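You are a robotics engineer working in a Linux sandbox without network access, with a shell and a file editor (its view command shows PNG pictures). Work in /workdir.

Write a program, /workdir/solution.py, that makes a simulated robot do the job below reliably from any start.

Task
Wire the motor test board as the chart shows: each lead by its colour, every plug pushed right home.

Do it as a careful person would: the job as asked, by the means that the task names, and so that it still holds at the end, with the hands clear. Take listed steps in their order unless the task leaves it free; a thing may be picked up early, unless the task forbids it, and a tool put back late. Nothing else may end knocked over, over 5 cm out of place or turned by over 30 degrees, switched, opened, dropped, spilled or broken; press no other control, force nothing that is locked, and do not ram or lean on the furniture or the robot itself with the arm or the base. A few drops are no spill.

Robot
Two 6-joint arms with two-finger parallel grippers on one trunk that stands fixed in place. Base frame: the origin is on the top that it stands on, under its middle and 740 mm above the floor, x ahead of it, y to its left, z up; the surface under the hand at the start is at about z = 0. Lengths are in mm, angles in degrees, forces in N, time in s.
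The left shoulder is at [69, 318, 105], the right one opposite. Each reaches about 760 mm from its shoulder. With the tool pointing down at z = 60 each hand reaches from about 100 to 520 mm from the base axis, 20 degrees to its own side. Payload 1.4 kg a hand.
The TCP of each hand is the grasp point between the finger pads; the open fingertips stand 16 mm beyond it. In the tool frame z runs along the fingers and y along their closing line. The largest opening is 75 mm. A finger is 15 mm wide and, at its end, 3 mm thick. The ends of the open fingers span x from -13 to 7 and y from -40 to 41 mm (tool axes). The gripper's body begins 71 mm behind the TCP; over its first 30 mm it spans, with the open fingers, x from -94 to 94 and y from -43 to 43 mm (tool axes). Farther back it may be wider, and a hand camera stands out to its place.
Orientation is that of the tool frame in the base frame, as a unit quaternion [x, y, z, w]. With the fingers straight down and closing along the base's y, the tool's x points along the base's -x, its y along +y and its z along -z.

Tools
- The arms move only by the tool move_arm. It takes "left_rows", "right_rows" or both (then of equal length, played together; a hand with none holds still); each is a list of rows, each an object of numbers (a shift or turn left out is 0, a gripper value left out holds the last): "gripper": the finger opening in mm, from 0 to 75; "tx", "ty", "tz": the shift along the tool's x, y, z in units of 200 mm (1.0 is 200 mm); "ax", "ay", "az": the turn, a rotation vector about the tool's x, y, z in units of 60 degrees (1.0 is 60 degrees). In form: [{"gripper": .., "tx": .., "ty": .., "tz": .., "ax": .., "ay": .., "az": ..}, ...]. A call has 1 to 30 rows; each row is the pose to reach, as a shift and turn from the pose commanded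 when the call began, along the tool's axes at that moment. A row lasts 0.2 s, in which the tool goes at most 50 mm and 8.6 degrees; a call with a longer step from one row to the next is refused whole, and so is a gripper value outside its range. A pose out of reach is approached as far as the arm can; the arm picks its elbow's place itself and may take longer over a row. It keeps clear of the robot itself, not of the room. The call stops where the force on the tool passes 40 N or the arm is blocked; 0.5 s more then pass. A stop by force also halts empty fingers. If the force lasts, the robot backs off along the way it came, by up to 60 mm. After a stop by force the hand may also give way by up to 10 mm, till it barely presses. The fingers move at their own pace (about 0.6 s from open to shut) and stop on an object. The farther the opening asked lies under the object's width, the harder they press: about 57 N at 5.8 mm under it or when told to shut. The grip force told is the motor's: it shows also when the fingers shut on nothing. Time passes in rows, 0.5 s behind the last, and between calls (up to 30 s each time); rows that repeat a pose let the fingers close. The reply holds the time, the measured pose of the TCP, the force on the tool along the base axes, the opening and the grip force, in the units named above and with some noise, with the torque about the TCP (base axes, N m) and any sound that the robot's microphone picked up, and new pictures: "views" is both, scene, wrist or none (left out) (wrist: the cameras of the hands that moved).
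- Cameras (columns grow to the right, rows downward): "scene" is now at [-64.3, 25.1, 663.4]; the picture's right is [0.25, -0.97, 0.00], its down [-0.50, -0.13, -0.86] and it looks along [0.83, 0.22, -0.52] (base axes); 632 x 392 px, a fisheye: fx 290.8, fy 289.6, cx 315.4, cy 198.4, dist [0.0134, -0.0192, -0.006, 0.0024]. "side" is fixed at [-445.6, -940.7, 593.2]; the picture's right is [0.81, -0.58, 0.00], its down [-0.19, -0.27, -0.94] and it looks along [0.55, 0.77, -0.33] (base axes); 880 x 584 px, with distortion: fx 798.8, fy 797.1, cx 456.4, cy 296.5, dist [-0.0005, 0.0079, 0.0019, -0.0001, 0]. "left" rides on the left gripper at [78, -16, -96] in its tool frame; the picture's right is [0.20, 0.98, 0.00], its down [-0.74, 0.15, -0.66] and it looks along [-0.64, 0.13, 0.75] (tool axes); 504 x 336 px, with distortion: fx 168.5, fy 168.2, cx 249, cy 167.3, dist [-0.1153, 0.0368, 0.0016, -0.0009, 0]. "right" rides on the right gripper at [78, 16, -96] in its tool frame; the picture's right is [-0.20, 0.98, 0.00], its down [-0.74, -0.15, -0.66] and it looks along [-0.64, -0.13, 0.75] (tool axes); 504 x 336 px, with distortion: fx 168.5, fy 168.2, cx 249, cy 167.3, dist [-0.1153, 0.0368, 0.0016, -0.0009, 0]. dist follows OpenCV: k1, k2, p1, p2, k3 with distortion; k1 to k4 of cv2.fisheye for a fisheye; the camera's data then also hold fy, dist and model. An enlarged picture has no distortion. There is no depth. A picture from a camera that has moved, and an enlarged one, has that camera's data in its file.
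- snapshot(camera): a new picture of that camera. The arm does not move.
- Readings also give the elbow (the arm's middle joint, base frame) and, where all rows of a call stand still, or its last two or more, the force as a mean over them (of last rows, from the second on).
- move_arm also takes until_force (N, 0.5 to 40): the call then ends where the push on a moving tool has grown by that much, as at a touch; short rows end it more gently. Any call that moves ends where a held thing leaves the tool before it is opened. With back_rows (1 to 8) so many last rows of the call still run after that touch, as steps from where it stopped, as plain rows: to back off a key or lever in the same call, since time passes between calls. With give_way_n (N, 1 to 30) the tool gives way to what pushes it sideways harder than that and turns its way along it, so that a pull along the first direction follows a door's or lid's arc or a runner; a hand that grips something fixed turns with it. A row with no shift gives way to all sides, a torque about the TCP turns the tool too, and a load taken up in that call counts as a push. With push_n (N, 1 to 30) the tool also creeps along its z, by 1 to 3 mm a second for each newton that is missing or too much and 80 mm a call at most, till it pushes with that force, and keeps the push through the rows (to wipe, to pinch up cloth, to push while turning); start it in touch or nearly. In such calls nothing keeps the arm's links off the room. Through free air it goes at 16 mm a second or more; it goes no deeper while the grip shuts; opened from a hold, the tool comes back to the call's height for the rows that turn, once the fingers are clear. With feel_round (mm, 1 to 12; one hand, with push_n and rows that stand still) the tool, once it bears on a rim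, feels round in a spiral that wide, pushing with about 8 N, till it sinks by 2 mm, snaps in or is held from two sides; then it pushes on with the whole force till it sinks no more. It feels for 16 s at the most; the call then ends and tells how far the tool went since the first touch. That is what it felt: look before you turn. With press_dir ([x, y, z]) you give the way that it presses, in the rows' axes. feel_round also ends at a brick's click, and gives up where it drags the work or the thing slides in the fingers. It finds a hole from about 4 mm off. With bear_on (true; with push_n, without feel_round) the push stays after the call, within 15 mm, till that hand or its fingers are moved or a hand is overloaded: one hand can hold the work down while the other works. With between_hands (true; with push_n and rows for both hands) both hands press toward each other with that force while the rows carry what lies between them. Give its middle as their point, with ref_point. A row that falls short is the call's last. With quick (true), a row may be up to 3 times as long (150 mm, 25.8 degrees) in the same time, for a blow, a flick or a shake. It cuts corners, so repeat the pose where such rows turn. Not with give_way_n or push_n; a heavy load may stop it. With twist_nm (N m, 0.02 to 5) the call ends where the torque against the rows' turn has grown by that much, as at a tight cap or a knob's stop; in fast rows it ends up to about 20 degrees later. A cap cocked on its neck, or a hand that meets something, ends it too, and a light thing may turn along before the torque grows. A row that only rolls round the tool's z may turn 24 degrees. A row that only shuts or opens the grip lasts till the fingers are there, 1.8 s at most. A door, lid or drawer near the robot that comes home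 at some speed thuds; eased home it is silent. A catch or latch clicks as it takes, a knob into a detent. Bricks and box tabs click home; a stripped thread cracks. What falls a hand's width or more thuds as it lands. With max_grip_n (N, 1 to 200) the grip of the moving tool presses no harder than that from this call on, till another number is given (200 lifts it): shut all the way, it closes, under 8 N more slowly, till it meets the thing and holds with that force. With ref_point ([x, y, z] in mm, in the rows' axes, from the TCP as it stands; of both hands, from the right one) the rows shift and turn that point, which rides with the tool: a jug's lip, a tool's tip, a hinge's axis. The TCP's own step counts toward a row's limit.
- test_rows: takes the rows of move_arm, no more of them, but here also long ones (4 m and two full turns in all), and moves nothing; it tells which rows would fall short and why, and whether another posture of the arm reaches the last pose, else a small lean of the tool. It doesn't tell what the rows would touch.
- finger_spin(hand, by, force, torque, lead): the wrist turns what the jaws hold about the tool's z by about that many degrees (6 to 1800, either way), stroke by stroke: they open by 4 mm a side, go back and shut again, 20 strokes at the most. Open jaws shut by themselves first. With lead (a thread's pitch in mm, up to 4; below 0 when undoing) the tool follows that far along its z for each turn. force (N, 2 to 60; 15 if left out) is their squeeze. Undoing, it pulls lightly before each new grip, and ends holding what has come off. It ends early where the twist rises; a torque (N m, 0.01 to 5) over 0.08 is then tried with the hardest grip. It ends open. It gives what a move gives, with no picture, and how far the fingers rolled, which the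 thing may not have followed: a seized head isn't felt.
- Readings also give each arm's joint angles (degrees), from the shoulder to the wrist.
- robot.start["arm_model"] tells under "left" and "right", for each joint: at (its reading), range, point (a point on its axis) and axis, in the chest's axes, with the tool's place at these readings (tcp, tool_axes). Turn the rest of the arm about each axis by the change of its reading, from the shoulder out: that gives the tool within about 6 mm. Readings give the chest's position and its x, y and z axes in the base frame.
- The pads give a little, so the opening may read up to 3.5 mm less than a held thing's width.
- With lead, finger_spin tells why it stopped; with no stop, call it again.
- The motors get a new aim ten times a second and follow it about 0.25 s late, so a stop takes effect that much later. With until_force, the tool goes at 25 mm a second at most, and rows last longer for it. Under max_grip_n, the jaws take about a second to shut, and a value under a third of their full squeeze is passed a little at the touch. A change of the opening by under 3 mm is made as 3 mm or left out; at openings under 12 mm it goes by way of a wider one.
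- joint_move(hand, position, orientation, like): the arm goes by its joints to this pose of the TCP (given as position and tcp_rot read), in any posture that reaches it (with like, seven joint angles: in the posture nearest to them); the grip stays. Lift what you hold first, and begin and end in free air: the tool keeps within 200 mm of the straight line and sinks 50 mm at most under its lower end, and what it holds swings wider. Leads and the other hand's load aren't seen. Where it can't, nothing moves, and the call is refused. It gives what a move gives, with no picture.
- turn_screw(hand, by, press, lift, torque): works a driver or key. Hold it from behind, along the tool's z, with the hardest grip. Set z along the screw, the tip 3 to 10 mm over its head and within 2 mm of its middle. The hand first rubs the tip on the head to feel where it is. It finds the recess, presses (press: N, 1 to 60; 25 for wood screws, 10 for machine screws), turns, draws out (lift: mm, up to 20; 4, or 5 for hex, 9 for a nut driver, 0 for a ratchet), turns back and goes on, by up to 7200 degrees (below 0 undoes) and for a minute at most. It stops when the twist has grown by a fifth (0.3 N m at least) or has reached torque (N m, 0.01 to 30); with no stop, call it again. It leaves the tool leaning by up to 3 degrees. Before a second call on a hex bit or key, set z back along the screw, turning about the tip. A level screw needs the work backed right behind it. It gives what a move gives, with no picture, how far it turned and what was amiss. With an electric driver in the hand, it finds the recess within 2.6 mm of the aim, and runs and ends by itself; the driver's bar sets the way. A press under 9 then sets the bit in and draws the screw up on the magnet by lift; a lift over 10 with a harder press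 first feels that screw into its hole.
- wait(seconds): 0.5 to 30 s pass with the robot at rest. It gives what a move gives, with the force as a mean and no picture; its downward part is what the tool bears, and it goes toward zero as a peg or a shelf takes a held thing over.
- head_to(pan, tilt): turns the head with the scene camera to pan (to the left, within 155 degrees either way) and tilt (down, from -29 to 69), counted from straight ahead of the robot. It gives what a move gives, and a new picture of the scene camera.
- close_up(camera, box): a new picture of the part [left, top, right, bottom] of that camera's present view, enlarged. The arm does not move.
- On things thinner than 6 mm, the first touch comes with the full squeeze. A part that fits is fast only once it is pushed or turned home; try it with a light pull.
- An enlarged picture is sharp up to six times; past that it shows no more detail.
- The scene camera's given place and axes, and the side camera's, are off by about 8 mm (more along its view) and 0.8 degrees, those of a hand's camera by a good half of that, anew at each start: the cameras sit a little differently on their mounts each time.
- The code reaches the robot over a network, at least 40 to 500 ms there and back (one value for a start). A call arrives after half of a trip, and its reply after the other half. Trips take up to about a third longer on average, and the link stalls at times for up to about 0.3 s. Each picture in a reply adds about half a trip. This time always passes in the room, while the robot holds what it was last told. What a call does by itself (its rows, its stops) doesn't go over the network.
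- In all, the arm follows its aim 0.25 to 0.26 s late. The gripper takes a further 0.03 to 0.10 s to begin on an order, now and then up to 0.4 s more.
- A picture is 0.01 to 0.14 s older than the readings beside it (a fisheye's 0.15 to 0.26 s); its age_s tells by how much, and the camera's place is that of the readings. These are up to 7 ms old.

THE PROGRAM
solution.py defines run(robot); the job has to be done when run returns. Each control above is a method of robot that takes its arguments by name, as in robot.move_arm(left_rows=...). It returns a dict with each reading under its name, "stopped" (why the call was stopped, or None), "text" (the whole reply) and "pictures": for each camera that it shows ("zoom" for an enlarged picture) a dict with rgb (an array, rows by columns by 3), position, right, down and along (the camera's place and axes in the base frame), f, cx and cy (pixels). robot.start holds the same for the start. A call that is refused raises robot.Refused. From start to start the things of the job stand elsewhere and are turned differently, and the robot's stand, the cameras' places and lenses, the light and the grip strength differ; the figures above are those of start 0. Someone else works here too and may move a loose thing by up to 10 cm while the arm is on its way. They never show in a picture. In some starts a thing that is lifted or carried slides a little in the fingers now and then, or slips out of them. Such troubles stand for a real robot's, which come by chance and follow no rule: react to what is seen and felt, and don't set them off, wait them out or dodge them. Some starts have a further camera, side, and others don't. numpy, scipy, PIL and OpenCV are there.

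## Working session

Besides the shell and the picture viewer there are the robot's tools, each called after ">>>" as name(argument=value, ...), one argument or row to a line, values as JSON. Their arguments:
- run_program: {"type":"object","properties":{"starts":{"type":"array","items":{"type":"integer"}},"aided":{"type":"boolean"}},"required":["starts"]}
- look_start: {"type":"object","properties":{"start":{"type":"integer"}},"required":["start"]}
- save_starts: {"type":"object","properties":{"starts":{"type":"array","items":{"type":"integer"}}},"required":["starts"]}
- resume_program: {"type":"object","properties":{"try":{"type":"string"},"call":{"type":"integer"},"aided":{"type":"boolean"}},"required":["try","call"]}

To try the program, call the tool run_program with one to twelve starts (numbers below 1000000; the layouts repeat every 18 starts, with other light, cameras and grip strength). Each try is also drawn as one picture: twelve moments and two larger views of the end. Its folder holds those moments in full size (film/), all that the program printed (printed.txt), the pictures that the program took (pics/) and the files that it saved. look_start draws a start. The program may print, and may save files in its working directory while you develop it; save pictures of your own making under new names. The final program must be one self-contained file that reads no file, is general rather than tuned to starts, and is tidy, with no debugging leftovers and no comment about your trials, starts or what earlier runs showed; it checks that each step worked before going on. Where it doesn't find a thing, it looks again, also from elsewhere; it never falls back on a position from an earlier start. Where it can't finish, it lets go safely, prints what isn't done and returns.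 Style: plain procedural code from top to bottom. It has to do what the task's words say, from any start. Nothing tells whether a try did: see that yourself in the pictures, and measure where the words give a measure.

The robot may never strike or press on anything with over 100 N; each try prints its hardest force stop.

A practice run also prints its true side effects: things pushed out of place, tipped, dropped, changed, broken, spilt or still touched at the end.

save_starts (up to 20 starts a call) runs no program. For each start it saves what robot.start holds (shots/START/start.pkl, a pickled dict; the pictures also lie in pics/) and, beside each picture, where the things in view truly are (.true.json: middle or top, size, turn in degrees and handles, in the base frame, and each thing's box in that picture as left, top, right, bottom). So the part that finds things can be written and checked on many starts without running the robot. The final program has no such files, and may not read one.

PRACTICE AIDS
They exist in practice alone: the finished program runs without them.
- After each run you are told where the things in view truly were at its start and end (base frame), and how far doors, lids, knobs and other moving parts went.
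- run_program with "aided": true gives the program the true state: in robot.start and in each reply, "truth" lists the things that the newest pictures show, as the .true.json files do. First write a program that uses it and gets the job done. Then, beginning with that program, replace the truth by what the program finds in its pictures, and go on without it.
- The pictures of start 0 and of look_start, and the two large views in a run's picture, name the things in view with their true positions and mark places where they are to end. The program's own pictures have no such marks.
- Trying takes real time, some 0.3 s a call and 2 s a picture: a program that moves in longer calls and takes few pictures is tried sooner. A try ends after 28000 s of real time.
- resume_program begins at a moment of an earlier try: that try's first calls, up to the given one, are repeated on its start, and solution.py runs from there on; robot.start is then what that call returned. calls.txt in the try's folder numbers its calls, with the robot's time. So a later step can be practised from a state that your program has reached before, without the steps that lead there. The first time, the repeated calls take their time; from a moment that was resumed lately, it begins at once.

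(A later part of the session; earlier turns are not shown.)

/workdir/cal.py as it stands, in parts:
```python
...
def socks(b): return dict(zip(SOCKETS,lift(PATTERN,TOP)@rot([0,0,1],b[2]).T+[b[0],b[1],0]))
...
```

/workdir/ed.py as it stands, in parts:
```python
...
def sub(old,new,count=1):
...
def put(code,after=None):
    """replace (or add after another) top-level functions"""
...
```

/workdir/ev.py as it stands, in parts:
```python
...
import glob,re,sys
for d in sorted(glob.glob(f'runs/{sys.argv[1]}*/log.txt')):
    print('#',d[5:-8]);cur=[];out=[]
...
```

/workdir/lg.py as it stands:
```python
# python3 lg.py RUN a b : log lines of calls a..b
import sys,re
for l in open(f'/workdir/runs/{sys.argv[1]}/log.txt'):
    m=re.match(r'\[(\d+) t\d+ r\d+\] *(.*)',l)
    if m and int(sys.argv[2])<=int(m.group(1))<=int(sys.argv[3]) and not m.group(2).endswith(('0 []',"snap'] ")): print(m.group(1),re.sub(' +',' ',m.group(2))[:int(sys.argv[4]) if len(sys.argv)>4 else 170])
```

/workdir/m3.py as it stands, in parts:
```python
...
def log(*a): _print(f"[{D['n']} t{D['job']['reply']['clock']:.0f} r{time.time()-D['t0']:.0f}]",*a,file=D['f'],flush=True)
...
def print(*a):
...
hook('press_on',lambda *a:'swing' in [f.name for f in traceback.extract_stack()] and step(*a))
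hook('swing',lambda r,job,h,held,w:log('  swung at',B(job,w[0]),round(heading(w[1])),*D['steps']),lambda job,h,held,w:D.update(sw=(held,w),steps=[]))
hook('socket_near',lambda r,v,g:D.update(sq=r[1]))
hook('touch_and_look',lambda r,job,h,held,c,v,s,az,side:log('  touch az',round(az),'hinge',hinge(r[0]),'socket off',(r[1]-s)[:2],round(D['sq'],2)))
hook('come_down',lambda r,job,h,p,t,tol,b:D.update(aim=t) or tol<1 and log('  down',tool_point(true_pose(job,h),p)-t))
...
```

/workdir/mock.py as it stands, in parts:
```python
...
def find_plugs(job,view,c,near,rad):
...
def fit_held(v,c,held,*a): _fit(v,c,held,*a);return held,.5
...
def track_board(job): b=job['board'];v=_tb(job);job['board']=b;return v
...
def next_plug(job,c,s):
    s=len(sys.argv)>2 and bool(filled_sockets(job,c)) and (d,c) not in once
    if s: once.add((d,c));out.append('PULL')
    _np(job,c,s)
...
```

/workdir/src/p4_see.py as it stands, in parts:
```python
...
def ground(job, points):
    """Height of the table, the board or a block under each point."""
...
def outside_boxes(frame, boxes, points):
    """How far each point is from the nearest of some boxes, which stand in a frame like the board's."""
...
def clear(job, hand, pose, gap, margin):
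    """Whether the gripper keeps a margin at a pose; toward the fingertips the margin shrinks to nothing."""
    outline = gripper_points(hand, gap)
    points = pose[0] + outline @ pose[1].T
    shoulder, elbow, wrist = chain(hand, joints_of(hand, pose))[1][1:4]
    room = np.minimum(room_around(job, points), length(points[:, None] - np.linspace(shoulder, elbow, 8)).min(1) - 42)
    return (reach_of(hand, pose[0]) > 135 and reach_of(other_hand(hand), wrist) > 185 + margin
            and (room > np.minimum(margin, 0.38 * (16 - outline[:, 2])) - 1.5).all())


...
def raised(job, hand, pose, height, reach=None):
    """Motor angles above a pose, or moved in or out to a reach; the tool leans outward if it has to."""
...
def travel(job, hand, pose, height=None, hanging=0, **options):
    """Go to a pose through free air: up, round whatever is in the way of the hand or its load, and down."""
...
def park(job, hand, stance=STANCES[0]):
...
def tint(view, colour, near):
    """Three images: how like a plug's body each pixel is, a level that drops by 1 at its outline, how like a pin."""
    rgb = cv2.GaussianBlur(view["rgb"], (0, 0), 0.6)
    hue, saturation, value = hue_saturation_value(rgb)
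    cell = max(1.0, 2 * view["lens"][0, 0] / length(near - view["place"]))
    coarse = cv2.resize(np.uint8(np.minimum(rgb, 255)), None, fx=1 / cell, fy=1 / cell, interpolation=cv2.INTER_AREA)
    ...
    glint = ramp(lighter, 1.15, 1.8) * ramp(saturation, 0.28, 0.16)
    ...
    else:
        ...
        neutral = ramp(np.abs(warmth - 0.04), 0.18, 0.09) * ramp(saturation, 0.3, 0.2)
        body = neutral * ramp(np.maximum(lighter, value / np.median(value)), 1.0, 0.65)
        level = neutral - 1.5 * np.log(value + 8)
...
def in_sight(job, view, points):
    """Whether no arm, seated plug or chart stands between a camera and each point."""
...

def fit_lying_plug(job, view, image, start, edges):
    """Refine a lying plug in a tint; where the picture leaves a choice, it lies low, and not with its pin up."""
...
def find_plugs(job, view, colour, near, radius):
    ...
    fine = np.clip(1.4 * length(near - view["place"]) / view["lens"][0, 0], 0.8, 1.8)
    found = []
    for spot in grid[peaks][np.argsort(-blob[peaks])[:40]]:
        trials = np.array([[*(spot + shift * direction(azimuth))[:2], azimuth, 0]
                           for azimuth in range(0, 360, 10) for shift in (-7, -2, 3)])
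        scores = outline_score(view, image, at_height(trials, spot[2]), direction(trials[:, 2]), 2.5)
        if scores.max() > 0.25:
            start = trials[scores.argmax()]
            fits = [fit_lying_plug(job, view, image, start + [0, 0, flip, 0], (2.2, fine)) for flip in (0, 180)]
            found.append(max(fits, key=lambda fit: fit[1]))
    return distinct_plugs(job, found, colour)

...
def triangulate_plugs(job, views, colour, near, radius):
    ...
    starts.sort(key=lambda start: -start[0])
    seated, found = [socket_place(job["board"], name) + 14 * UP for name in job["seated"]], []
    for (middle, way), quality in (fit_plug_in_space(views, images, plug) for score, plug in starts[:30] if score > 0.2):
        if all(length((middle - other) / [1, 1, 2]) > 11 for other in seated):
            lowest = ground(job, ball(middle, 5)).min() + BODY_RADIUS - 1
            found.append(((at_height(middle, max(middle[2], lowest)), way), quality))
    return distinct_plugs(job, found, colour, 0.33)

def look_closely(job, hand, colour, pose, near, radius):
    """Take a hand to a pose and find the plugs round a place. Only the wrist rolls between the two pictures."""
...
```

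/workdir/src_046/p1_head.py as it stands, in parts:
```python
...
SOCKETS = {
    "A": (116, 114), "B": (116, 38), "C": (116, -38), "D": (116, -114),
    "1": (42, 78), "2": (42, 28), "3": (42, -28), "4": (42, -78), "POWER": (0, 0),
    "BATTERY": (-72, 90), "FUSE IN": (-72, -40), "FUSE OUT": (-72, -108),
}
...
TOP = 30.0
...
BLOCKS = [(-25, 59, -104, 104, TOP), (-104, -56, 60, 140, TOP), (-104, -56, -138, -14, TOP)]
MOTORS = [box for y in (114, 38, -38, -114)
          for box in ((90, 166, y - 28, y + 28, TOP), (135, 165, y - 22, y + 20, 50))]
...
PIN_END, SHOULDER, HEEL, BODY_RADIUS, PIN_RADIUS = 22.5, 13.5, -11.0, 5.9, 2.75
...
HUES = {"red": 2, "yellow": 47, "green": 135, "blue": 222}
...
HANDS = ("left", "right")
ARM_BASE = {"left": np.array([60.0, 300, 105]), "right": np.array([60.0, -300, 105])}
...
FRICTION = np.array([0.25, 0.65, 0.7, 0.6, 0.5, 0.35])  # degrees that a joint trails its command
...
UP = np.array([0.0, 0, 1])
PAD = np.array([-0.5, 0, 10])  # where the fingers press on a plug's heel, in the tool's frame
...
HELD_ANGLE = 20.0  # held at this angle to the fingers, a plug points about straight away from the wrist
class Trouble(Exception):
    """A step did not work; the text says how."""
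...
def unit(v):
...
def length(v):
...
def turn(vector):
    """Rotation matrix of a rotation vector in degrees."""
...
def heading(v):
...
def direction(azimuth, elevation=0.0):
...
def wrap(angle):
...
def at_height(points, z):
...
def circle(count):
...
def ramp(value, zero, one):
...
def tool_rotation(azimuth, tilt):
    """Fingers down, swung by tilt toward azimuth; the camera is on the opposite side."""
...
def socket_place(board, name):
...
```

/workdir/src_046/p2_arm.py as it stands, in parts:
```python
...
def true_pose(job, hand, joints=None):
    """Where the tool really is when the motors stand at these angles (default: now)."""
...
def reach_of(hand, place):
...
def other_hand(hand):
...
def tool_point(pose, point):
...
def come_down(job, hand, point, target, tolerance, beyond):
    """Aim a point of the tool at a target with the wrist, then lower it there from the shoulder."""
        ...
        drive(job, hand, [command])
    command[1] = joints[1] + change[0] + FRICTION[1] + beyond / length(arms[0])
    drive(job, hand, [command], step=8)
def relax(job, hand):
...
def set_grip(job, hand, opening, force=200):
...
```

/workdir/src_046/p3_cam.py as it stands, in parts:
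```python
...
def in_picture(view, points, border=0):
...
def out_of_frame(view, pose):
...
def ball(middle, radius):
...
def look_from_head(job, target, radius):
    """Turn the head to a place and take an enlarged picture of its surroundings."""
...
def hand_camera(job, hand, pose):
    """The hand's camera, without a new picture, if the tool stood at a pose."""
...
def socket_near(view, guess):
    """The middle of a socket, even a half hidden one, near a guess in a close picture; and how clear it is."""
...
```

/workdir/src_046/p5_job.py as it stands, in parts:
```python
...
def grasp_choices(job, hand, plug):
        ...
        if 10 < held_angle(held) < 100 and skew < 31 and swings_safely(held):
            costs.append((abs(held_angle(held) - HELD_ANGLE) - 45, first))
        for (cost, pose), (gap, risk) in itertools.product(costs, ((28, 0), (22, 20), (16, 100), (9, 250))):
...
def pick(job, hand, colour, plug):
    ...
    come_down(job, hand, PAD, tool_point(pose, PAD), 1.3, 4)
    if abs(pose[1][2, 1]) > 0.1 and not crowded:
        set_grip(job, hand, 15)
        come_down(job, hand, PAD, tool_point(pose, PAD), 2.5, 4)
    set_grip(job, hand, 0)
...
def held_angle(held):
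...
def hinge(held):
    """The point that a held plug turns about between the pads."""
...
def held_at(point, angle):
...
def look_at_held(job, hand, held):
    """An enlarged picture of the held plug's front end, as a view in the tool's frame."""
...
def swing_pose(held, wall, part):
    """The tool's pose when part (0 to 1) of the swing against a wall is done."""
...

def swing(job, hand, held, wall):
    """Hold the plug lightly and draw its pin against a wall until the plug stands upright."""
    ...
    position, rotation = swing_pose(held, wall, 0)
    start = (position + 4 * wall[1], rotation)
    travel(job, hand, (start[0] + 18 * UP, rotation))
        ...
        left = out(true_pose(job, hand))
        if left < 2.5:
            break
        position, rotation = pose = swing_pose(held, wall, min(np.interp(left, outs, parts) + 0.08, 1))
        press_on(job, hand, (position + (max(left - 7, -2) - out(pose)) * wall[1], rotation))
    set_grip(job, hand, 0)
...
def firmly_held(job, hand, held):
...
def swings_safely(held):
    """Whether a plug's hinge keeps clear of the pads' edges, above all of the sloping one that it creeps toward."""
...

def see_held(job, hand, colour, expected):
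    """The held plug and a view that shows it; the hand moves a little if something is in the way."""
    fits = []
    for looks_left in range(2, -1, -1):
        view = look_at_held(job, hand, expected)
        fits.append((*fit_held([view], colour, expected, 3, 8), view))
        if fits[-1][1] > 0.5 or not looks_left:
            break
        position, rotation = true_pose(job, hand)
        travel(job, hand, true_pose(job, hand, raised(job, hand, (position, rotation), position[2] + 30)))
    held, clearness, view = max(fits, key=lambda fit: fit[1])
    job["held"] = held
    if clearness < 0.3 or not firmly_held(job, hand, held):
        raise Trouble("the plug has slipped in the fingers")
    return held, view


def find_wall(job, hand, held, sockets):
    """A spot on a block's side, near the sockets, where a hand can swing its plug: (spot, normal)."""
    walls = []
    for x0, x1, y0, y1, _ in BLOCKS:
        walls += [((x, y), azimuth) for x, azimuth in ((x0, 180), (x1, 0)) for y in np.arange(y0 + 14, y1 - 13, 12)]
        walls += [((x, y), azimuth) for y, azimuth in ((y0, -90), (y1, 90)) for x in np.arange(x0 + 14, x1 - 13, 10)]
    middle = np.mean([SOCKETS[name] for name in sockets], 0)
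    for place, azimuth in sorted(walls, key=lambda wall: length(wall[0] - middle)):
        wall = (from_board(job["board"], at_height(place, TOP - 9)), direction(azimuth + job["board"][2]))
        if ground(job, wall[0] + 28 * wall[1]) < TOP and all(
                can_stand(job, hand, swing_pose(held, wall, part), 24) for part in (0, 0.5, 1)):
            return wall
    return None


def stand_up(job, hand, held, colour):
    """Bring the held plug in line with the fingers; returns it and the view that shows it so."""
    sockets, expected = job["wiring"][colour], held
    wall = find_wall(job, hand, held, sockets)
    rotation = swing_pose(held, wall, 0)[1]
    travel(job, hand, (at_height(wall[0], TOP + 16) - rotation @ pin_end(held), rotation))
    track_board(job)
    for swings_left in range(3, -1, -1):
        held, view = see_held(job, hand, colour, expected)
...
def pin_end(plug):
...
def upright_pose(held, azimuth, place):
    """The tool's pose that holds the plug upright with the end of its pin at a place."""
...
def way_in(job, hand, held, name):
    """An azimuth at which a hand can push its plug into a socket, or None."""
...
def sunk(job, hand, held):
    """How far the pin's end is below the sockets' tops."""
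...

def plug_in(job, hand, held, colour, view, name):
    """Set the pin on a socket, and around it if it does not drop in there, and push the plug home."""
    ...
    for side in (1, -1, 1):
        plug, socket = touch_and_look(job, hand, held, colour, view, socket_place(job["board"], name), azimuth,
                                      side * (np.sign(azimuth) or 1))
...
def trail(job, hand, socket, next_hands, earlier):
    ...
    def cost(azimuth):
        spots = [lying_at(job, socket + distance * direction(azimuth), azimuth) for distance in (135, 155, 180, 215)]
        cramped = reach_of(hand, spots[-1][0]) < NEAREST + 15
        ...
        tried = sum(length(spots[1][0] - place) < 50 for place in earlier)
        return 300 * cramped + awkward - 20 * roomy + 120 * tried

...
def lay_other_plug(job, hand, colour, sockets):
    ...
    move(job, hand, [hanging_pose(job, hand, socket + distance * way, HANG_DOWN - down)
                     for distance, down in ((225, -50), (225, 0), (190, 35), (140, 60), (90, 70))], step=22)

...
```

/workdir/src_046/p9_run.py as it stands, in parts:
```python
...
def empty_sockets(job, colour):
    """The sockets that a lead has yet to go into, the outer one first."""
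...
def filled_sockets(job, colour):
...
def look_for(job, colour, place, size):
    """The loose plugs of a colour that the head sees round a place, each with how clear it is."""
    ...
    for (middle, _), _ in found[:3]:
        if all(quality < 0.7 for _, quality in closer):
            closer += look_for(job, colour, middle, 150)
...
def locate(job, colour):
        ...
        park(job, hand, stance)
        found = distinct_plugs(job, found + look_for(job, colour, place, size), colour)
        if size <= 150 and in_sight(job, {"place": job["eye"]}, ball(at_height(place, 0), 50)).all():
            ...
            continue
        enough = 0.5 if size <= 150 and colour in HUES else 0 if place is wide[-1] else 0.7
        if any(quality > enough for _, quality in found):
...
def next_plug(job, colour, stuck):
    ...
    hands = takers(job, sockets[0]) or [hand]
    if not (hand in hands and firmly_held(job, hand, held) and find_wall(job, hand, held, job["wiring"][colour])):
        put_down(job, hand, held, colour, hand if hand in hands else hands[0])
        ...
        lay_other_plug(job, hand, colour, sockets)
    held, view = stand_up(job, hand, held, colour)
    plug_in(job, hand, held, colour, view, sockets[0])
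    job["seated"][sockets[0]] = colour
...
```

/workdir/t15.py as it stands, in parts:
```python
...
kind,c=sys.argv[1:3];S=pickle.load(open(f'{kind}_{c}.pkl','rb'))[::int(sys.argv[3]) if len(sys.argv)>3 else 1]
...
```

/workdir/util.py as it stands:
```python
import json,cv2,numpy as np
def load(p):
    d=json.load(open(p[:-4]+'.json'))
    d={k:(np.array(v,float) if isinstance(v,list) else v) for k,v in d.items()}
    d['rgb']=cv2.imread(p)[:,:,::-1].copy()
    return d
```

View /workdir/v/a.png

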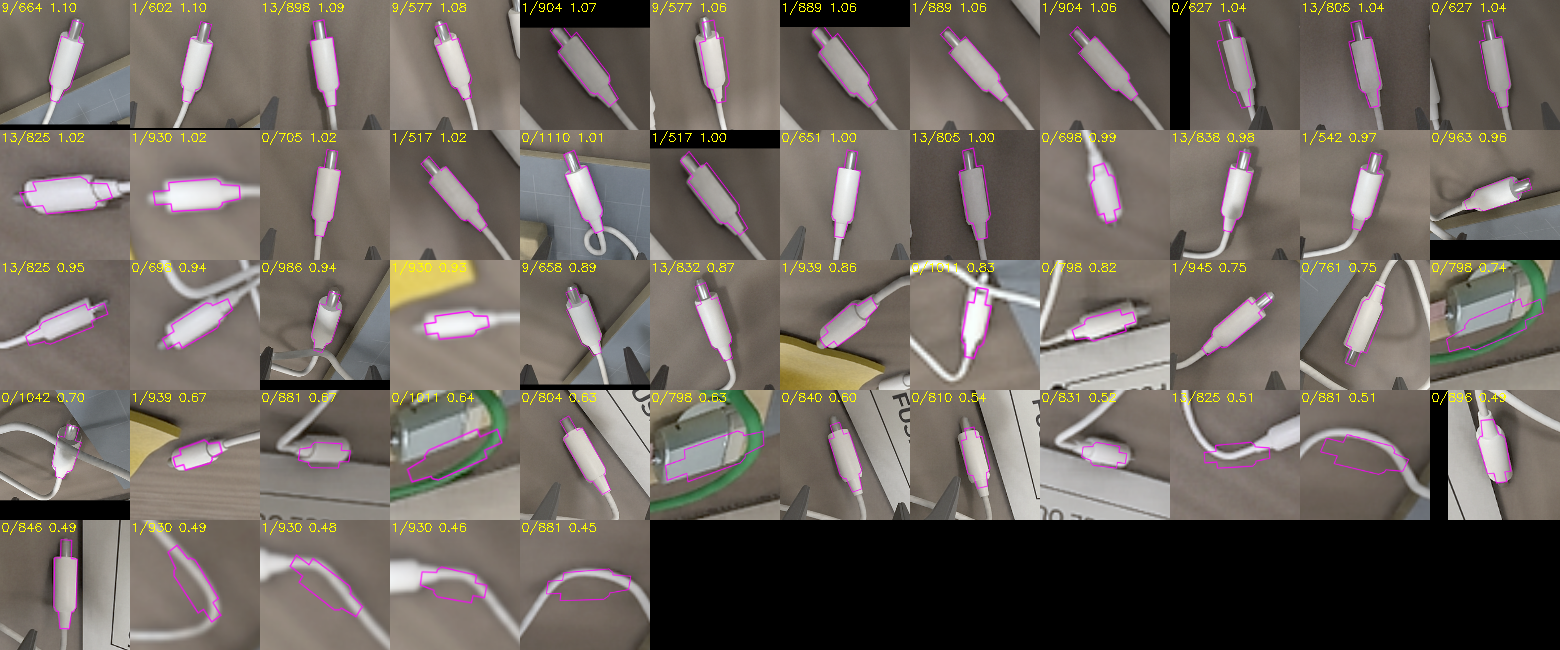

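```bash
cd /workdir && export OMP_NUM_THREADS=1 && python3 - <<'E'
from ed import *
sub('''ramp(np.maximum(lighter, value / np.median(value)), 1.0, 0.65)''','''ramp(lighter, 1.3, 0.9)''')
put('''def doubt(job, plug, colour):
    """What to take off a fit, since edges, lettering and motors can look like a black or white plug."""
    near = [outside_boxes(job["board"], boxes, at_height(plug[0], 0)) < 12 for boxes in (BLOCKS, MOTORS)]
    return 0 if colour in HUES else 0.1 + max(0.08 * near[0], 0.22 * near[1])


def distinct_plugs(fits, least):
    """Those fits that are clear enough and no repeat of a better one, the clearest first."""
    plugs = []
    for plug, quality in sorted(fits, key=lambda fit: -fit[1]):
        if quality > least and all(length(plug[0] - other[0]) > 14 for other, _ in plugs):
            plugs.append((plug, quality))
    return plugs
''','fit_lying_plug')
sub('''            found.append(max(fits, key=lambda fit: fit[1]))
    return distinct_plugs(job, found, colour)''','''            plug, quality = max(fits, key=lambda fit: fit[1])
            found.append((plug, quality - doubt(job, plug, colour)))
    return distinct_plugs(found, 0.38)''')
sub('''    seated, found = [socket_place(job["board"], name) + 14 * UP for name in job["seated"]], []
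    for (middle, way), quality in (fit_plug_in_space(views, images, plug) for score, plug in starts[:30] if score > 0.2):
        if all(length((middle - other) / [1, 1, 2]) > 11 for other in seated):
            lowest = ground(job, ball(middle, 5)).min() + BODY_RADIUS - 1
            found.append(((at_height(middle, max(middle[2], lowest)), way), quality))
    return distinct_plugs(job, found, colour, 0.33)''','''    found = []
    for (middle, way), quality in (fit_plug_in_space(views, images, plug) for score, plug in starts[:30] if score > 0.2):
        if in_sight(job, views[-1], middle[None])[0]:
            lowest = ground(job, ball(middle, 5)).min() + BODY_RADIUS - 1
            plug = (at_height(middle, max(middle[2], lowest)), way)
            found.append((plug, quality - doubt(job, plug, colour)))
    return distinct_plugs(found, 0.3)''')
sub('''distinct_plugs(job, found + look_for(job, colour, place, size), colour)''','''distinct_plugs(found + look_for(job, colour, place, size), 0)''')
sub('''enough = 0.5 if size <= 150 and colour in HUES else 0 if place is wide[-1] else 0.7''','''enough = 0.52 if size <= 150 else 0 if place is wide[-1] else 0.65''')
sub('''        if all(quality < 0.7 for _, quality in closer):''','''        if all(quality < 0.65 for _, quality in closer):''')
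sub('''reach_of(other_hand(hand), wrist) > 185 + margin
''','''min(reach_of(other_hand(hand), wrist), length(wrist[:2]) + 45) > 185 + margin
''')
E
sed -i 's/^def distinct_plugs(job,f,c,least=0).*/def distinct_plugs(f,least=0): return _d(f,.2)/' t15.py
cat > tails.py <<'E'
from off import *
import re
for d in sorted(glob.glob(f'runs/{sys.argv[1]}*/log.txt')):
    L=open(d).read().split('\n');b=np.array(re.search(r'cal \S+ \[(.*?)\]',' '.join(L)).group(1).split(),float);laid=None;state=0
    for l in L:
        if '==' in l: c=l.split()[4];socks=eval(l[l.index('[',5):l.rindex(']')+1]) if state!=1 or 1 else socks;first=socks[0] if len(socks)==2 else first
        if 'picked' in l or 'pulled' in l: hand=l.split()[4]
        if 'laid' in l: laid=np.array(l[l.rindex('[')+1:-1].split(),float);state=1
        if '!!' in l and state==1: state=0
        if 'touch az' in l: az=int(l.split()[5])
        if 'push True' in l and state==1: state=2;S=np.array([*SOCKETS[first],0.]);h=hand;f=first
        if 'ste 55 [(' in l and state==2:
            p,hd,tilt,q=eval(l[l.index('[(') :l.index(' T ')])[0];w=heading(laid-S);rel=(np.array(p)-S)@turn([0,0,w]);state=0
            print(d[14:-8],c[:3],f,h[0],'trail',round(w),'exit',round(az-b[2]),'| along',round(rel[0]),'side',round(rel[1]),'z',p[2],'pin',round(wrap(hd-b[2]-w)),'tilt',tilt,p[:2],q)
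E
python3 tails.py 046;python3 tails.py 045; H=200 python3 pics.py 046_start1 200; cat pics.py
```

```text
0 yel B l trail 120 exit -9 | along 146 side -52 z 9 pin 21 tilt 70 [88, 190] 0.77
0 gre C l trail -120 exit -20 | along 169 side -1 z 5 pin -59 tilt 81 [31, -184] 0.79
0 blu A l trail 108 exit 3 | along 73 side -34 z 6 pin 11 tilt 70 [126, 194] 0.92
0 whi D l trail -162 exit -29 | along -18 side 94 z 5 pin -4 tilt 113 [162, -198] 0.75
0 whi D l trail -120 exit -29 | along 86 side 7 z 5 pin -54 tilt 91 [79, -192] 0.94
0 whi D l trail -138 exit -29 | along 69 side 7 z 17 pin 71 tilt 88 [69, -165] 1.01
1 yel B l trail 131 exit -12 | along 147 side -57 z 14 pin -8 tilt 61 [63, 186] 0.9
1 gre C l trail -121 exit -23 | along 191 side 39 z 7 pin 26 tilt 82 [50, -222] 1.09
1 blu A l trail 107 exit 0 | along 75 side -35 z 9 pin 9 tilt 72 [128, 196] 0.86
1 whi D l trail -121 exit -33 | along 127 side 16 z 5 pin -22 tilt 90 [63, -231] 1.1
1 bla FUSE OUT l trail 155 exit -54 | along 64 side 7 z 12 pin -38 tilt 84 [-133, -87] 0.58
1 bla FUSE OUT l trail -127 exit -54 | along 58 side -46 z 7 pin 74 tilt 89 [-144, -126] 0.34
1 red FUSE OUT l trail -110 exit -54 | along -535 side -316 z 11 pin 50 tilt 91 [-191, 502] 1.08
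1 red BATTERY l trail 112 exit 32 | along -63 side -9 z 20 pin 108 tilt 72 [-40, 35] 1.06
13 yel B l trail 124 exit 7 | along 159 side -46 z 12 pin -38 tilt 70 [65, 195] 0.88
13 gre C l trail -122 exit -6 | along 60 side -8 z 20 pin -7 tilt 66 [77, -84] 0.52
13 gre C l trail -122 exit -6 | along 106 side 11 z 20 pin -30 tilt 69 [69, -134] 0.92
13 blu A l trail 112 exit 19 | along 121 side -2 z 10 pin 46 tilt 82 [73, 227] 0.95
13 whi D l trail -116 exit -19 | along 140 side 14 z 6 pin 38 tilt 81 [67, -246] 1.03
9 yel B l trail 121 exit -34 | along 174 side -15 z 5 pin 17 tilt 84 [40, 195] 0.73
9 gre C r trail -131 exit 34 | along 161 side 59 z 5 pin -2 tilt 85 [54, -198] 1.07
9 blu A l trail 103 exit -26 | along 118 side -17 z 5 pin 18 tilt 86 [107, 233] 0.86
9 whi D r trail -119 exit 25 | along 76 side 37 z 5 pin -12 tilt 83 [111, -198] 0.89
9 bla FUSE OUT r trail -59 exit 43 | along 118 side 46 z 13 pin -120 tilt 85 [28, -186] 0.4
9 bla FUSE OUT r trail 133 exit 43 | along 86 side 18 z 12 pin 71 tilt 79 [-144, -57] 0.6
0 yel B l trail 120 exit -9 | along 154 side -41 z 7 pin -1 tilt 68 [75, 192] 0.8
1 yel B l trail 131 exit -12 | along 148 side -61 z 13 pin 74 tilt 18 [66, 190] 0.44
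1 yel B l trail 131 exit -12 | along 83 side -23 z 20 pin -8 tilt 79 [79, 116] 0.85
1 yel B l trail 95 exit -12 | along 81 side 41 z 18 pin 39 tilt 69 [69, 115] 0.59
1 gre C l trail -121 exit -23 | along 174 side 17 z 9 pin -22 tilt 88 [40, -195] 1.05
1 blu A l trail 107 exit 0 | along 80 side -28 z 6 pin 46 tilt 15 [120, 199] 0.57
# python3 pics.py RUNPREFIX height [n] : all 'end' views, one row per run
from off import *
H=int(sys.argv[2]);rows={}
for r in recs(sys.argv[1]):
    if r['kind']=='end':
        im=bgr(r['view']);g=min(2.2,110/np.median(im));im=np.uint8(np.clip(im*max(g,1),0,255));h,w=im.shape[:2];im=im[:,(w-h)//2:(w+h)//2] if os.environ.get('SQ') else im
        im=cv2.resize(im,None,fx=H/h,fy=H/h,interpolation=cv2.INTER_AREA);cv2.putText(im,f"{r['dir'][9:]}/{r['n']}",(3,16),0,.5,(0,0,255),2);rows.setdefault(r['dir'],[]).append(im)
rows=[np.hstack(r[-int(sys.argv[3]):] if len(sys.argv)>3 else r) for r in rows.values()];W=max(r.shape[1] for r in rows)
cv2.imwrite('v/a.png',np.vstack([np.pad(r,((0,0),(0,W-r.shape[1]),(0,0))) for r in rows]))
```

View /workdir/v/a.png

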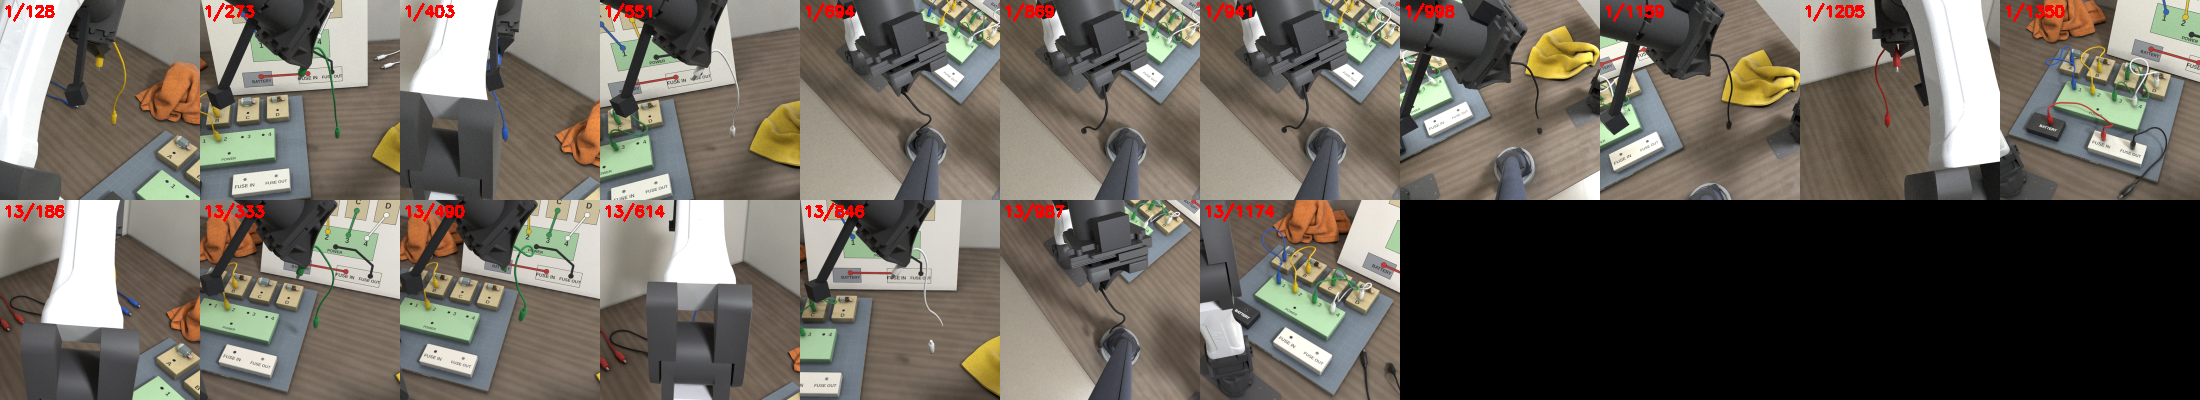

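```bash
cd /workdir && export OMP_NUM_THREADS=1 && for a in "046_start13 654 699" "046_start13 953 1014" "046_start9 734 921" "046_start9 1150 1262" "046_start0 1102 1151"; do echo $a; python3 lg.py $a 170 | grep -e held -e shut -e swung -e picked -e '>>' | sed 's/\[(\[.*//'; done; H=200 python3 show.py 046_start13:d688,d690,d1003,d1007 046_start9:d771,d785,d795,d808,d857,d1176,d1206 046_start0:d1122
```

```text
046_start13 654 699
670 shut 10.6 [-0.8 0.6 -2.3]
671 picked left [-1. 0. 8.] 69 10.6
675 held [-1.5 0.2 8.2] 72.3 exp 68.6 0.69 10.6 
686 swung at [ 39 104 21] 92 23,17,-0.3,11.6 17,22,0.5,11.2 10,27,0.7,11.0 6,29,1.1,11.0 -2,30,0.6,11.0
687 held [-2.6 -0.7 7.2] 24.8 exp 24.0 0.7 9.9 
691 held [-2.8 -0.8 7.3] 25.4 exp 24.8 0.68 9.9 
046_start13 953 1014
982 shut 10.4 [2.3 3.6 1.1]
983 picked left [ 1.8 0. 11.7] 98 10.4
992 held [ 2.7 0.1 11.3] 94.4 exp 98.4 0.78 10.4 
1004 swung at [-56 -76 21] 2 24,19,1.0,11.2 16,19,0.7,10.8 11,27,0.9,11.0 8,29,1.7,10.8 3,31,1.7,10.8 0,31,2.1,11.0
1005 held [ 5.3 -0.4 13. ] 63.1 exp 24.0 0.56 9.9 
046_start9 734 921
764 shut 10.4 [-0.4 -0.9 0.3]
765 picked left [-2.1 0. 11. ] 61 10.4
774 held [-1.5 0.2 11.1] 63.8 exp 61.1 0.56 10.4 
786 swung at [-56 -52 21] -1 21,17,-0.5,11.2 17,22,0.6,11.2 10,26,1.1,10.9 6,30,2.0,10.9 -4,30,1.9,10.9
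787 held [-1.4 1.5 11.2] 44.5 exp 24.0 0.51 9.9 
796 swung at [-56 -52 21] -1 12,27,-0.4,10.7 3,27,0.5,10.7 -2,28,0.9,10.7
797 held [-2.8 1.4 9.6] 44.4 exp 24.0 0.51 9.9 
806 swung at [-56 -52 21] -1 13,28,-0.3,10.7 4,28,0.9,10.7 -1,28,1.3,10.7
807 held [-1.8 0.1 14. ] -4.5 exp 24.0 0.5 9.9 
849 shut 9.9 [ 0.4 -1.6 -0.3]
850 picked left [-2.3 0. 10.1] 62 9.9
859 held [ 3.1 2.3 10.9] 72.7 exp 61.8 0.44 9.9 
861 held [ 4.5 -0.8 11.5] 81.0 exp 61.8 0.72 9.9 
893 shut 9.9 [ 1.6 -1.8 -0.5]
894 picked left [-1. 0. 10.3] 60 9.9
903 held [ 1.9 -0. 11.1] 80.4 exp 59.6 0.56 9.9 
914 >> ['stopped in row 1 (left hand): the held thing left the tool; the commanded pose is now the measured one'] ['stand_up', 'swing', 'press_on']
915 !! black lead: stopped in row 1 (left hand): the held thing left the tool; the commanded pose is now the measured one
046_start9 1150 1262
1168 shut 10.4 [ 2. -3.9 1.9]
1169 picked left [ 0.8 0. 13.3] 97 10.4
1173 held [ 3.1 0.7 13.7] 94.3 exp 96.6 0.85 10.4 
1199 shut 9.9 [-1.3 -0.1 3.8]
1200 picked left [-3.5 0. 13.4] 46 9.9
1204 held [ 1.2 0.2 14. ] 65.2 exp 45.8 0.52 9.9 
1236 shut 9.9 [ 0.1 -2.3 3.2]
1237 picked left [-3.1 0. 13.1] 62 9.9
1241 held [ 2.5 0.6 14. ] 72.1 exp 61.9 0.46 9.9 
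1243 held [ 2.9 0.3 12.9] 72.0 exp 61.9 0.62 9.9 
1255 >> ['stopped in row 1 (left hand): the held thing left the tool; the commanded pose is now the measured one'] ['stand_up', 'swing', 'press_on']
1256 !! black lead: stopped in row 1 (left hand): the held thing left the tool; the commanded pose is now the measured one
046_start0 1102 1151
1116 shut 9.8 [-1. 0.8 -0.3]
1117 picked left [ 0.3 0. 11.2] 88 9.8
1121 held [ 2.2 0.1 10.9] 92.3 exp 88.1 0.39 9.8 []
1123 held [ 2.1 0. 11.2] 92.4 exp 88.1 0.28 9.8 []
1125 held [ 1.9 0.2 11. ] 91.3 exp 88.1 0.28 9.8 []
1140 swung at [ 59 -90 21] 0 27,18,0.5,10.8 25,21,1.9,10.8 23,21,3.1,10.8 18,24,2.7,10.8 14,26,2.5,10.8 10,29,3.0,10.8 9,32,3.6,10.8 7,32,4.7,10.8 2,34,4.2,10.8
1141 held [ 1.5 0.1 10.2] 33.5 exp 24.0 0.55 9.8 []
1144 >> ['stopped in row 1 (left hand): the force on the tool passed its limit at 40 N (the readings are from after the stop); the commanded pose is now the measured one'] ['s
```

View /workdir/v/a.png

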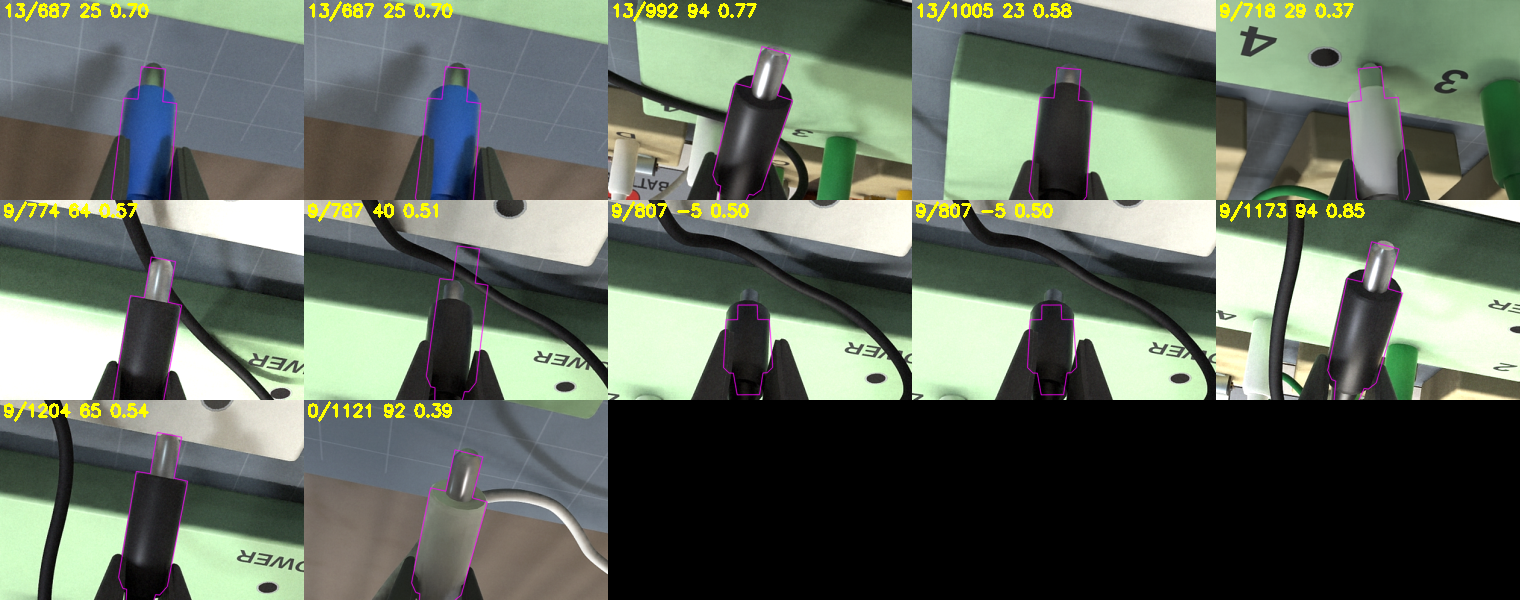

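```bash
cd /workdir && export OMP_NUM_THREADS=1 && python3 - <<'E'
import glob,re,numpy as np
A=[]
for d in sorted(glob.glob('runs/04[56]*/log.txt')):
    st=0
    for l in open(d):
        if '==' in l: c=l.split()[4];st=0
        if 'picked' in l: e=np.array(l[l.rindex('[')+1:l.rindex(']')].split(),float);st=1
        if ' held [' in l and st==1:
            m=re.search(r'held \[(.*?)\] (\S+) exp (\S+) (\S+) (\S+)',l);h=np.array(m.group(1).split(),float);st=0
            if c!='black': A.append([h[0],h[2],e[0],e[2],float(m.group(2)),float(m.group(5)),int(d[5:8])])
A=np.array(A);np.set_printoptions(precision=1,suppress=True,linewidth=200);A=A[A[:,6]==46];A=A[A[:,0].argsort()];print(A[:,:6].T)
from ed import *
put('''def see_held(job, hand, colour, expected):
    """The held plug and the views that show it; in doubt, the hand shows it against other backgrounds too."""
    views = []
    for looks_left in range(2, -1, -1):
        views.append(look_at_held(job, hand, expected))
        held, clearness = fit_held(views, colour, expected, 3, 8)
        if not looks_left or clearness > 0.5 and (len(views) > 1 or length(pin_end(held) - pin_end(expected)) < 7):
            break
        position, rotation = true_pose(job, hand)
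        travel(job, hand, true_pose(job, hand, raised(job, hand, (position, rotation), position[2] + 22)))
    job["held"] = held
    if clearness < 0.27 or not firmly_held(job, hand, held):
        raise Trouble("the plug has slipped in the fingers")
    return held, views


def stand_up(job, hand, held, colour):
    """Bring the held plug in line with the fingers; returns it and the views that show it so."""
    target, expected = empty_sockets(job, colour)[0], held
    sockets = [target, *filled_sockets(job, colour)]
    wall = find_wall(job, hand, held, sockets)
    rotation = swing_pose(held, wall, 0)[1]
    # A low way in leaves the lead's loose end where it was laid.
    travel(job, hand, (at_height(wall[0], TOP + 16) - rotation @ pin_end(held), rotation), 105 * (len(sockets) == 1))
    track_board(job)
    for swings in range(4):
        held, views = see_held(job, hand, colour, expected)
        if held_angle(held) < HELD_ANGLE + 12 + 3 * swings and way_in(job, hand, held, target) is not None:
            return held, views
        wall = find_wall(job, hand, held, sockets)
        if wall is None or swings == 3 or held_angle(held) < HELD_ANGLE + 4 or not swings_safely(held):
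            break
        swing(job, hand, held, wall, 2.5 * swings)
        expected = held_at(hinge(held), HELD_ANGLE + 4)
    raise Trouble("the plug cannot be stood up")


def touch_and_look(job, hand, held, colour, views, socket, azimuth, side):
    """Rest the pin beside a socket; returns the held plug and the socket's place as they show there."""
    for offset in (10.5 * side, -10.5 * side):
        beside = socket + 2 * direction(azimuth) + offset * direction(azimuth + 90)
        travel(job, hand, upright_pose(held, azimuth, beside + 12 * UP), true_pose(job, hand)[0][2] + max(
            sunk(job, hand, held) + 12, 0))
        come_down(job, hand, pin_end(held), beside, 2, 7)
        close = look_at_held(job, hand, held)
        plug, _ = fit_held([close, *views], colour, held, 2, 3)
        pose = true_pose(job, hand)
        ray = unit(pin_end(plug) - close["place"])
        depth_error = sunk(job, hand, plug) / (pose[1] @ ray)[2]
        if abs(depth_error) < 10 and firmly_held(job, hand, plug):
            seen, clearness = socket_near(out_of_frame(close, pose), socket)
            return (plug[0] + depth_error * ray, plug[1]), seen if clearness > 0.3 else socket
    raise Trouble("the pin does not come to rest beside its socket")


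def plausible(job, colour, found):
    """Those finds that are within their lead's reach and have not turned out to be something else."""
    tethers = [socket_place(job["board"], name) for name in filled_sockets(job, colour)]
    return [(plug, quality) for plug, quality in found
            if all(length(plug[0] - other) > 12 for other in job["mistaken"])
            and all(length(plug[0] - tether) < 280 for tether in tethers)]


def look_for(job, colour, place, size):
    """The loose plugs of a colour that the head sees round a place, each with how clear it is."""
    place = at_height(place, 0)
    found = plausible(job, colour, find_plugs(job, look_from_head(job, place, size), colour, place, size + 30))
    if size <= 150:
        return found
    closer = []
    for (middle, _), _ in found[:3]:
        if all(quality < 0.65 for _, quality in closer):
            closer += look_for(job, colour, middle, 150)
    return closer


def search_by_hand(job, colour):
    """The loose plugs of a colour that a hand's camera shows from above where they last were."""
    for place in job["last seen"].get(colour, []):
        place = at_height(place, 20)
        hand = min(HANDS, key=lambda each: reach_of(each, place))

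        def outlook(pose):
            shown = in_picture(hand_camera(job, hand, pose), place + at_height(110 * circle(8), 0), 20).sum()
            return 20 * clear(job, hand, pose, 40, 25) + shown - length(pose[0] - place) / 60

        azimuths = heading(place - ARM_BASE[hand]) + np.array([0, 40, -40, 80, -80])
        poses = [true_pose(job, hand, raised(job, hand, (place - back * direction(azimuth), tool_rotation(azimuth, 0)), 175))
                 for azimuth in azimuths for back in (30, 70, 110, 150)]
        park(job, other_hand(hand))
        found = plausible(job, colour, look_closely(job, hand, colour, max(poses, key=outlook), place, 170))
        if found and found[0][1] > 0.42:
            return [plug for plug, quality in found[:2] if quality > 0.8 * found[0][1]]
    return []
''','filled_sockets')
sub('def swing(job, hand, held, wall):','def swing(job, hand, held, wall, beyond):')
sub('position + 4 * wall[1], rotation)','position + 6.5 * wall[1], rotation)')
sub('if left < 2.5:','if left < 2.5 - beyond:')
sub('max(left - 7, -2)','max(left - 7, -2 - beyond)')
sub('def plug_in(job, hand, held, colour, view, name):','def plug_in(job, hand, held, colour, views, name):')
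sub('touch_and_look(job, hand, held, colour, view, socket_place','touch_and_look(job, hand, held, colour, views, socket_place')
sub('''    held, view = stand_up(job, hand, held, colour)
    plug_in(job, hand, held, colour, view, sockets[0])''','''    held, views = stand_up(job, hand, held, colour)
    plug_in(job, hand, held, colour, views, sockets[0])''')
sub('find_wall(job, hand, held, job["wiring"][colour])):','find_wall(job, hand, held, sockets)):')
sub('((225, -50), (225, 0), (190, 35), (140, 60), (90, 70))','((225, -50), (225, 0), (195, 35), (155, 75), (110, 110))')
sub('costs.append((abs(held_angle(held) - HELD_ANGLE) - 45, first))','costs.append((0.8 * abs(tilt + 11) + 0.4 * (held_angle(held) - 80), first))')
sub('''    if abs(pose[1][2, 1]) > 0.1 and not crowded:
        set_grip(job, hand, 15)
        come_down(job, hand, PAD, tool_point(pose, PAD), 2.5, 4)''','''    # A finger that has landed on something may get past it with the jaws nearly shut.
    if tool_point(true_pose(job, hand), PAD)[2] > tool_point(pose, PAD)[2] + 1.6 and not crowded:
        relax(job, hand)
        set_grip(job, hand, 14)
        come_down(job, hand, PAD, tool_point(pose, PAD), 2.5, 4)''')
sub('''    command[1] = joints[1] + change[0] + FRICTION[1] + beyond / length(arms[0])''','''    command[1] = joints[1] + change[0] + FRICTION[1] + min(beyond / length(arms[0]), beyond / 5)''')
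sub('for distance in (135, 155, 180, 215)]','for distance in (120, 150, 180, 215)]')
sub('''        return 300 * cramped + awkward - 20 * roomy + 120 * tried''','''        doubled_back = max(-direction(azimuth) @ unit(at_height(socket - ARM_BASE[hand], 0)), 0)
        return 300 * cramped + awkward - 20 * roomy + 250 * tried + 200 * doubled_back''')
sub('''        if len(plug[0] - place) < 8''','''XX''') if 0 else 0
E
sed -i 's/hook(.swing.,lambda r,job,h,held,w:/hook("swing",lambda r,job,h,held,w,b:/; s/lambda job,h,held,w:D.update(sw/lambda job,h,held,w,b:D.update(sw/; s/^HANG=1/HANG=0/' m3.py; grep -n swing m3.py; cat mock.py
```

```text
[[ -2.7  -2.5  -2.2  -2.1  -2.1  -2.   -1.9  -1.9  -1.7  -1.6  -1.5  -1.4  -0.9  -0.8  -0.8  -0.6  -0.4  -0.4  -0.   -0.    0.1   0.2   0.4   0.5   0.5   0.6   0.6   0.8   1.1   1.1   1.2   1.3
    1.7   2.2   2.5   2.5   2.5   2.8   3.1   5.4]
 [ 11.1  12.3   6.2  11.   10.4  12.2  12.    6.2  11.1   8.8   8.2   9.5  10.7  11.6   9.4   8.8  10.4  11.   10.5  13.8  11.    9.3   9.9  10.4   8.8   6.9   7.7  10.4   8.8  11.1   9.8  12.5
    9.7  10.9  12.   12.1   9.9  10.1   8.6  14. ]
 [ -1.2  -3.8  -2.1  -4.5  -2.5  -2.7  -2.5  -1.3  -1.7  -0.8  -1.   -0.8   0.   -1.9  -1.5  -0.5  -1.6  -0.6  -1.   -1.3  -0.7  -2.2   0.4  -0.3   0.1  -1.3  -1.5   0.5   0.8   1.4   1.    0.1
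   -0.1   0.3   0.1  -3.5  -1.1  -1.1  -1.6  -0.3]
 [ 11.6  11.6   6.6  10.8  10.6  12.1  12.2   7.1  11.5   8.7   8.    9.2  10.8  11.3   8.7   9.   10.1  10.9  10.4  13.5  10.8   9.9  10.   11.6   8.6   8.    7.8   9.3   9.7  11.4   9.7  13.2
    9.3  11.2  11.9  10.4  10.3   8.7   9.2  13.2]
 [ 83.8  62.4  64.8  72.1  63.7  68.9  65.4  24.6  82.2  93.   72.3  89.9  83.1  66.1  28.7  89.   88.5  63.9  82.7  67.1  74.2  70.   61.3  81.6  63.   69.5  79.7  80.6  67.3  92.3  91.5  91.1
   75.9  92.3  79.7  73.6  87.9  73.7 105.6  81. ]
 [ 10.   10.1  10.1  10.1  10.4  10.   10.5   9.9  10.4  10.1  10.6  10.1  10.4   9.9  10.5  10.4   9.8  10.3   9.8  10.5   9.6   9.9  10.4   9.8  10.4  10.   10.   10.4   9.9  10.4   9.9   9.9
    9.9   9.8   9.8   9.8   9.9   9.9   9.9   9.9]]
43:hook('press_on',lambda *a:'swing' in [f.name for f in traceback.extract_stack()] and step(*a))
44:hook("swing",lambda r,job,h,held,w,b:log('  swung at',B(job,w[0]),round(heading(w[1])),*D['steps']),lambda job,h,held,w,b:D.update(sw=(held,w),steps=[]))
# kinematic smoke test: python3 mock.py [run prefix]
import sys,io,os
exec(open('off.py').read())
class Mock:
    class Refused(Exception): pass
    def __init__(s,job): s.job=job;s.r=dict(job['reply']);s.start=s.r;s.n=0;s.bad=0
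    def rep(s,**k): s.n+=1;return dict(s.r,stopped=None,**{'text':''}|k)
    def put(s,h,p,R):
        s.r[h+'_position']=p;s.r[h+'_tcp_rot']=Rotation.from_matrix(R).as_quat()
    def move_arm(s,left_rows=None,right_rows=None,**k):
        h='left' if left_rows else 'right';rows=left_rows or right_rows;s.r['clock']+=.2*len(rows)+.7
        s.put(h,*pose_of(h,s.job['command'][h]))
        if 'gripper' in rows[0]: s.r[h+'_opening']=max(10.5,rows[0]['gripper'])
        return s.rep(text='heard: pop' if sys._getframe(3).f_code.co_name=='pull_out' else 'heard: snap')
    def joint_move(s,hand,position,orientation,like): s.put(hand,position,Rotation.from_quat(orientation).as_matrix());return s.rep()
    def wait(s,**k): return s.rep()
    def head_to(s,**k): return s.rep(pictures=s.job['whole'])
    def close_up(s,camera,box): return s.rep(pictures={'zoom':s.job['whole'][camera]})
def touch_and_look(job,h,held,c,v,s,az,side): travel(job,h,upright_pose(held,az,s+12*UP));return held,s
_find,_fit,_put,_lay,_pick=find_plugs,fit_held,put_down,lay_other_plug,pick
def find_plugs(job,view,c,near,rad):
    _find(job,view,c,near,min(rad,60));return [(p,1) for p in W[c] if length(p[0]-near)<rad+100]
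_tri=triangulate_plugs
def triangulate_plugs(job,views,c,near,rad):
    _tri(job,views,c,near,rad);return [(p,1) for p in W[c] if length(p[0]-near)<rad+100]
def fit_held(v,c,held,*a): _fit(v,c,held,*a);return held,.5
def put_down(job,h,held,c,t):
    _put(job,h,held,c,t);p=job['last seen'][c][0];W[c]=[(p,unit(at_height(true_pose(job,h)[1]@held[1],0)))];out.append(f'put{to_board(job["board"],p)[:2].astype(int)}')
def lay_other_plug(job,h,c,s):
    _lay(job,h,c,s);p=job['last seen'][c][0];W[c]=[(p,unit(at_height(p-socket_place(job['board'],s[0]),0)))];out.append(f'lay{to_board(job["board"],p)[:2].astype(int)}')
def pick(job,h,c,p):
    held=_pick(job,h,c,p);out.append(f'{h[0]}{held_angle(held):.0f}');return held
_np,_tb=next_plug,track_board;once=set()
def track_board(job): b=job['board'];v=_tb(job);job['board']=b;return v
def inspect(job): [park(job,h) for h in HANDS]
def next_plug(job,c,s):
    s=len(sys.argv)>2 and bool(filled_sockets(job,c)) and (d,c) not in once
    if s: once.add((d,c));out.append('PULL')
    _np(job,c,s)
for d in sorted(glob.glob('runs/'+sys.argv[1]+'*')):
    job,_=pickle.load(open(min(glob.glob(d+'/job*.pkl'),key=lambda f:int(f.split('job')[1][:-4])),'rb'))
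    job['robot']=Mock(job);job['robot'].start=dict(job['reply'],pictures=job['whole'])
    for k,v in new_job(job['robot']).items(): job.setdefault(k,v)
    import json
    if isinstance(job['chart'],list): job['chart']=(job['board'],job['chart'][0])
    remember_board(job)
    T=sum((json.load(open(f))['things'] for f in glob.glob(f"shots/{int(d.split('start')[1])%18}/pics/*scene.true.json")),[]);W={}
    for c in COLOURS:
        l=[np.array(t['centre']) for t in T if t['name']==c+' lead'][0];P=[np.array(t['centre']) for t in T if t['name']==c+' plug'] or [l+[0,82,3]]
        W[c]=[(p,unit(at_height(np.mean(P,0)-l,0))) for p in P]
    t0=time.time();out=[];job['last seen']['red']=[socket_place(job['board'],'B')];search_by_hand(job,'red');job['last seen'].clear()
    for c in lead_order(job): out.append('| '+c);wire(job,c)
    print(d[5:],job['board'],len(job['seated']),round(job['reply']['clock']),f'cpu {time.time()-t0:.0f}',*out)
```

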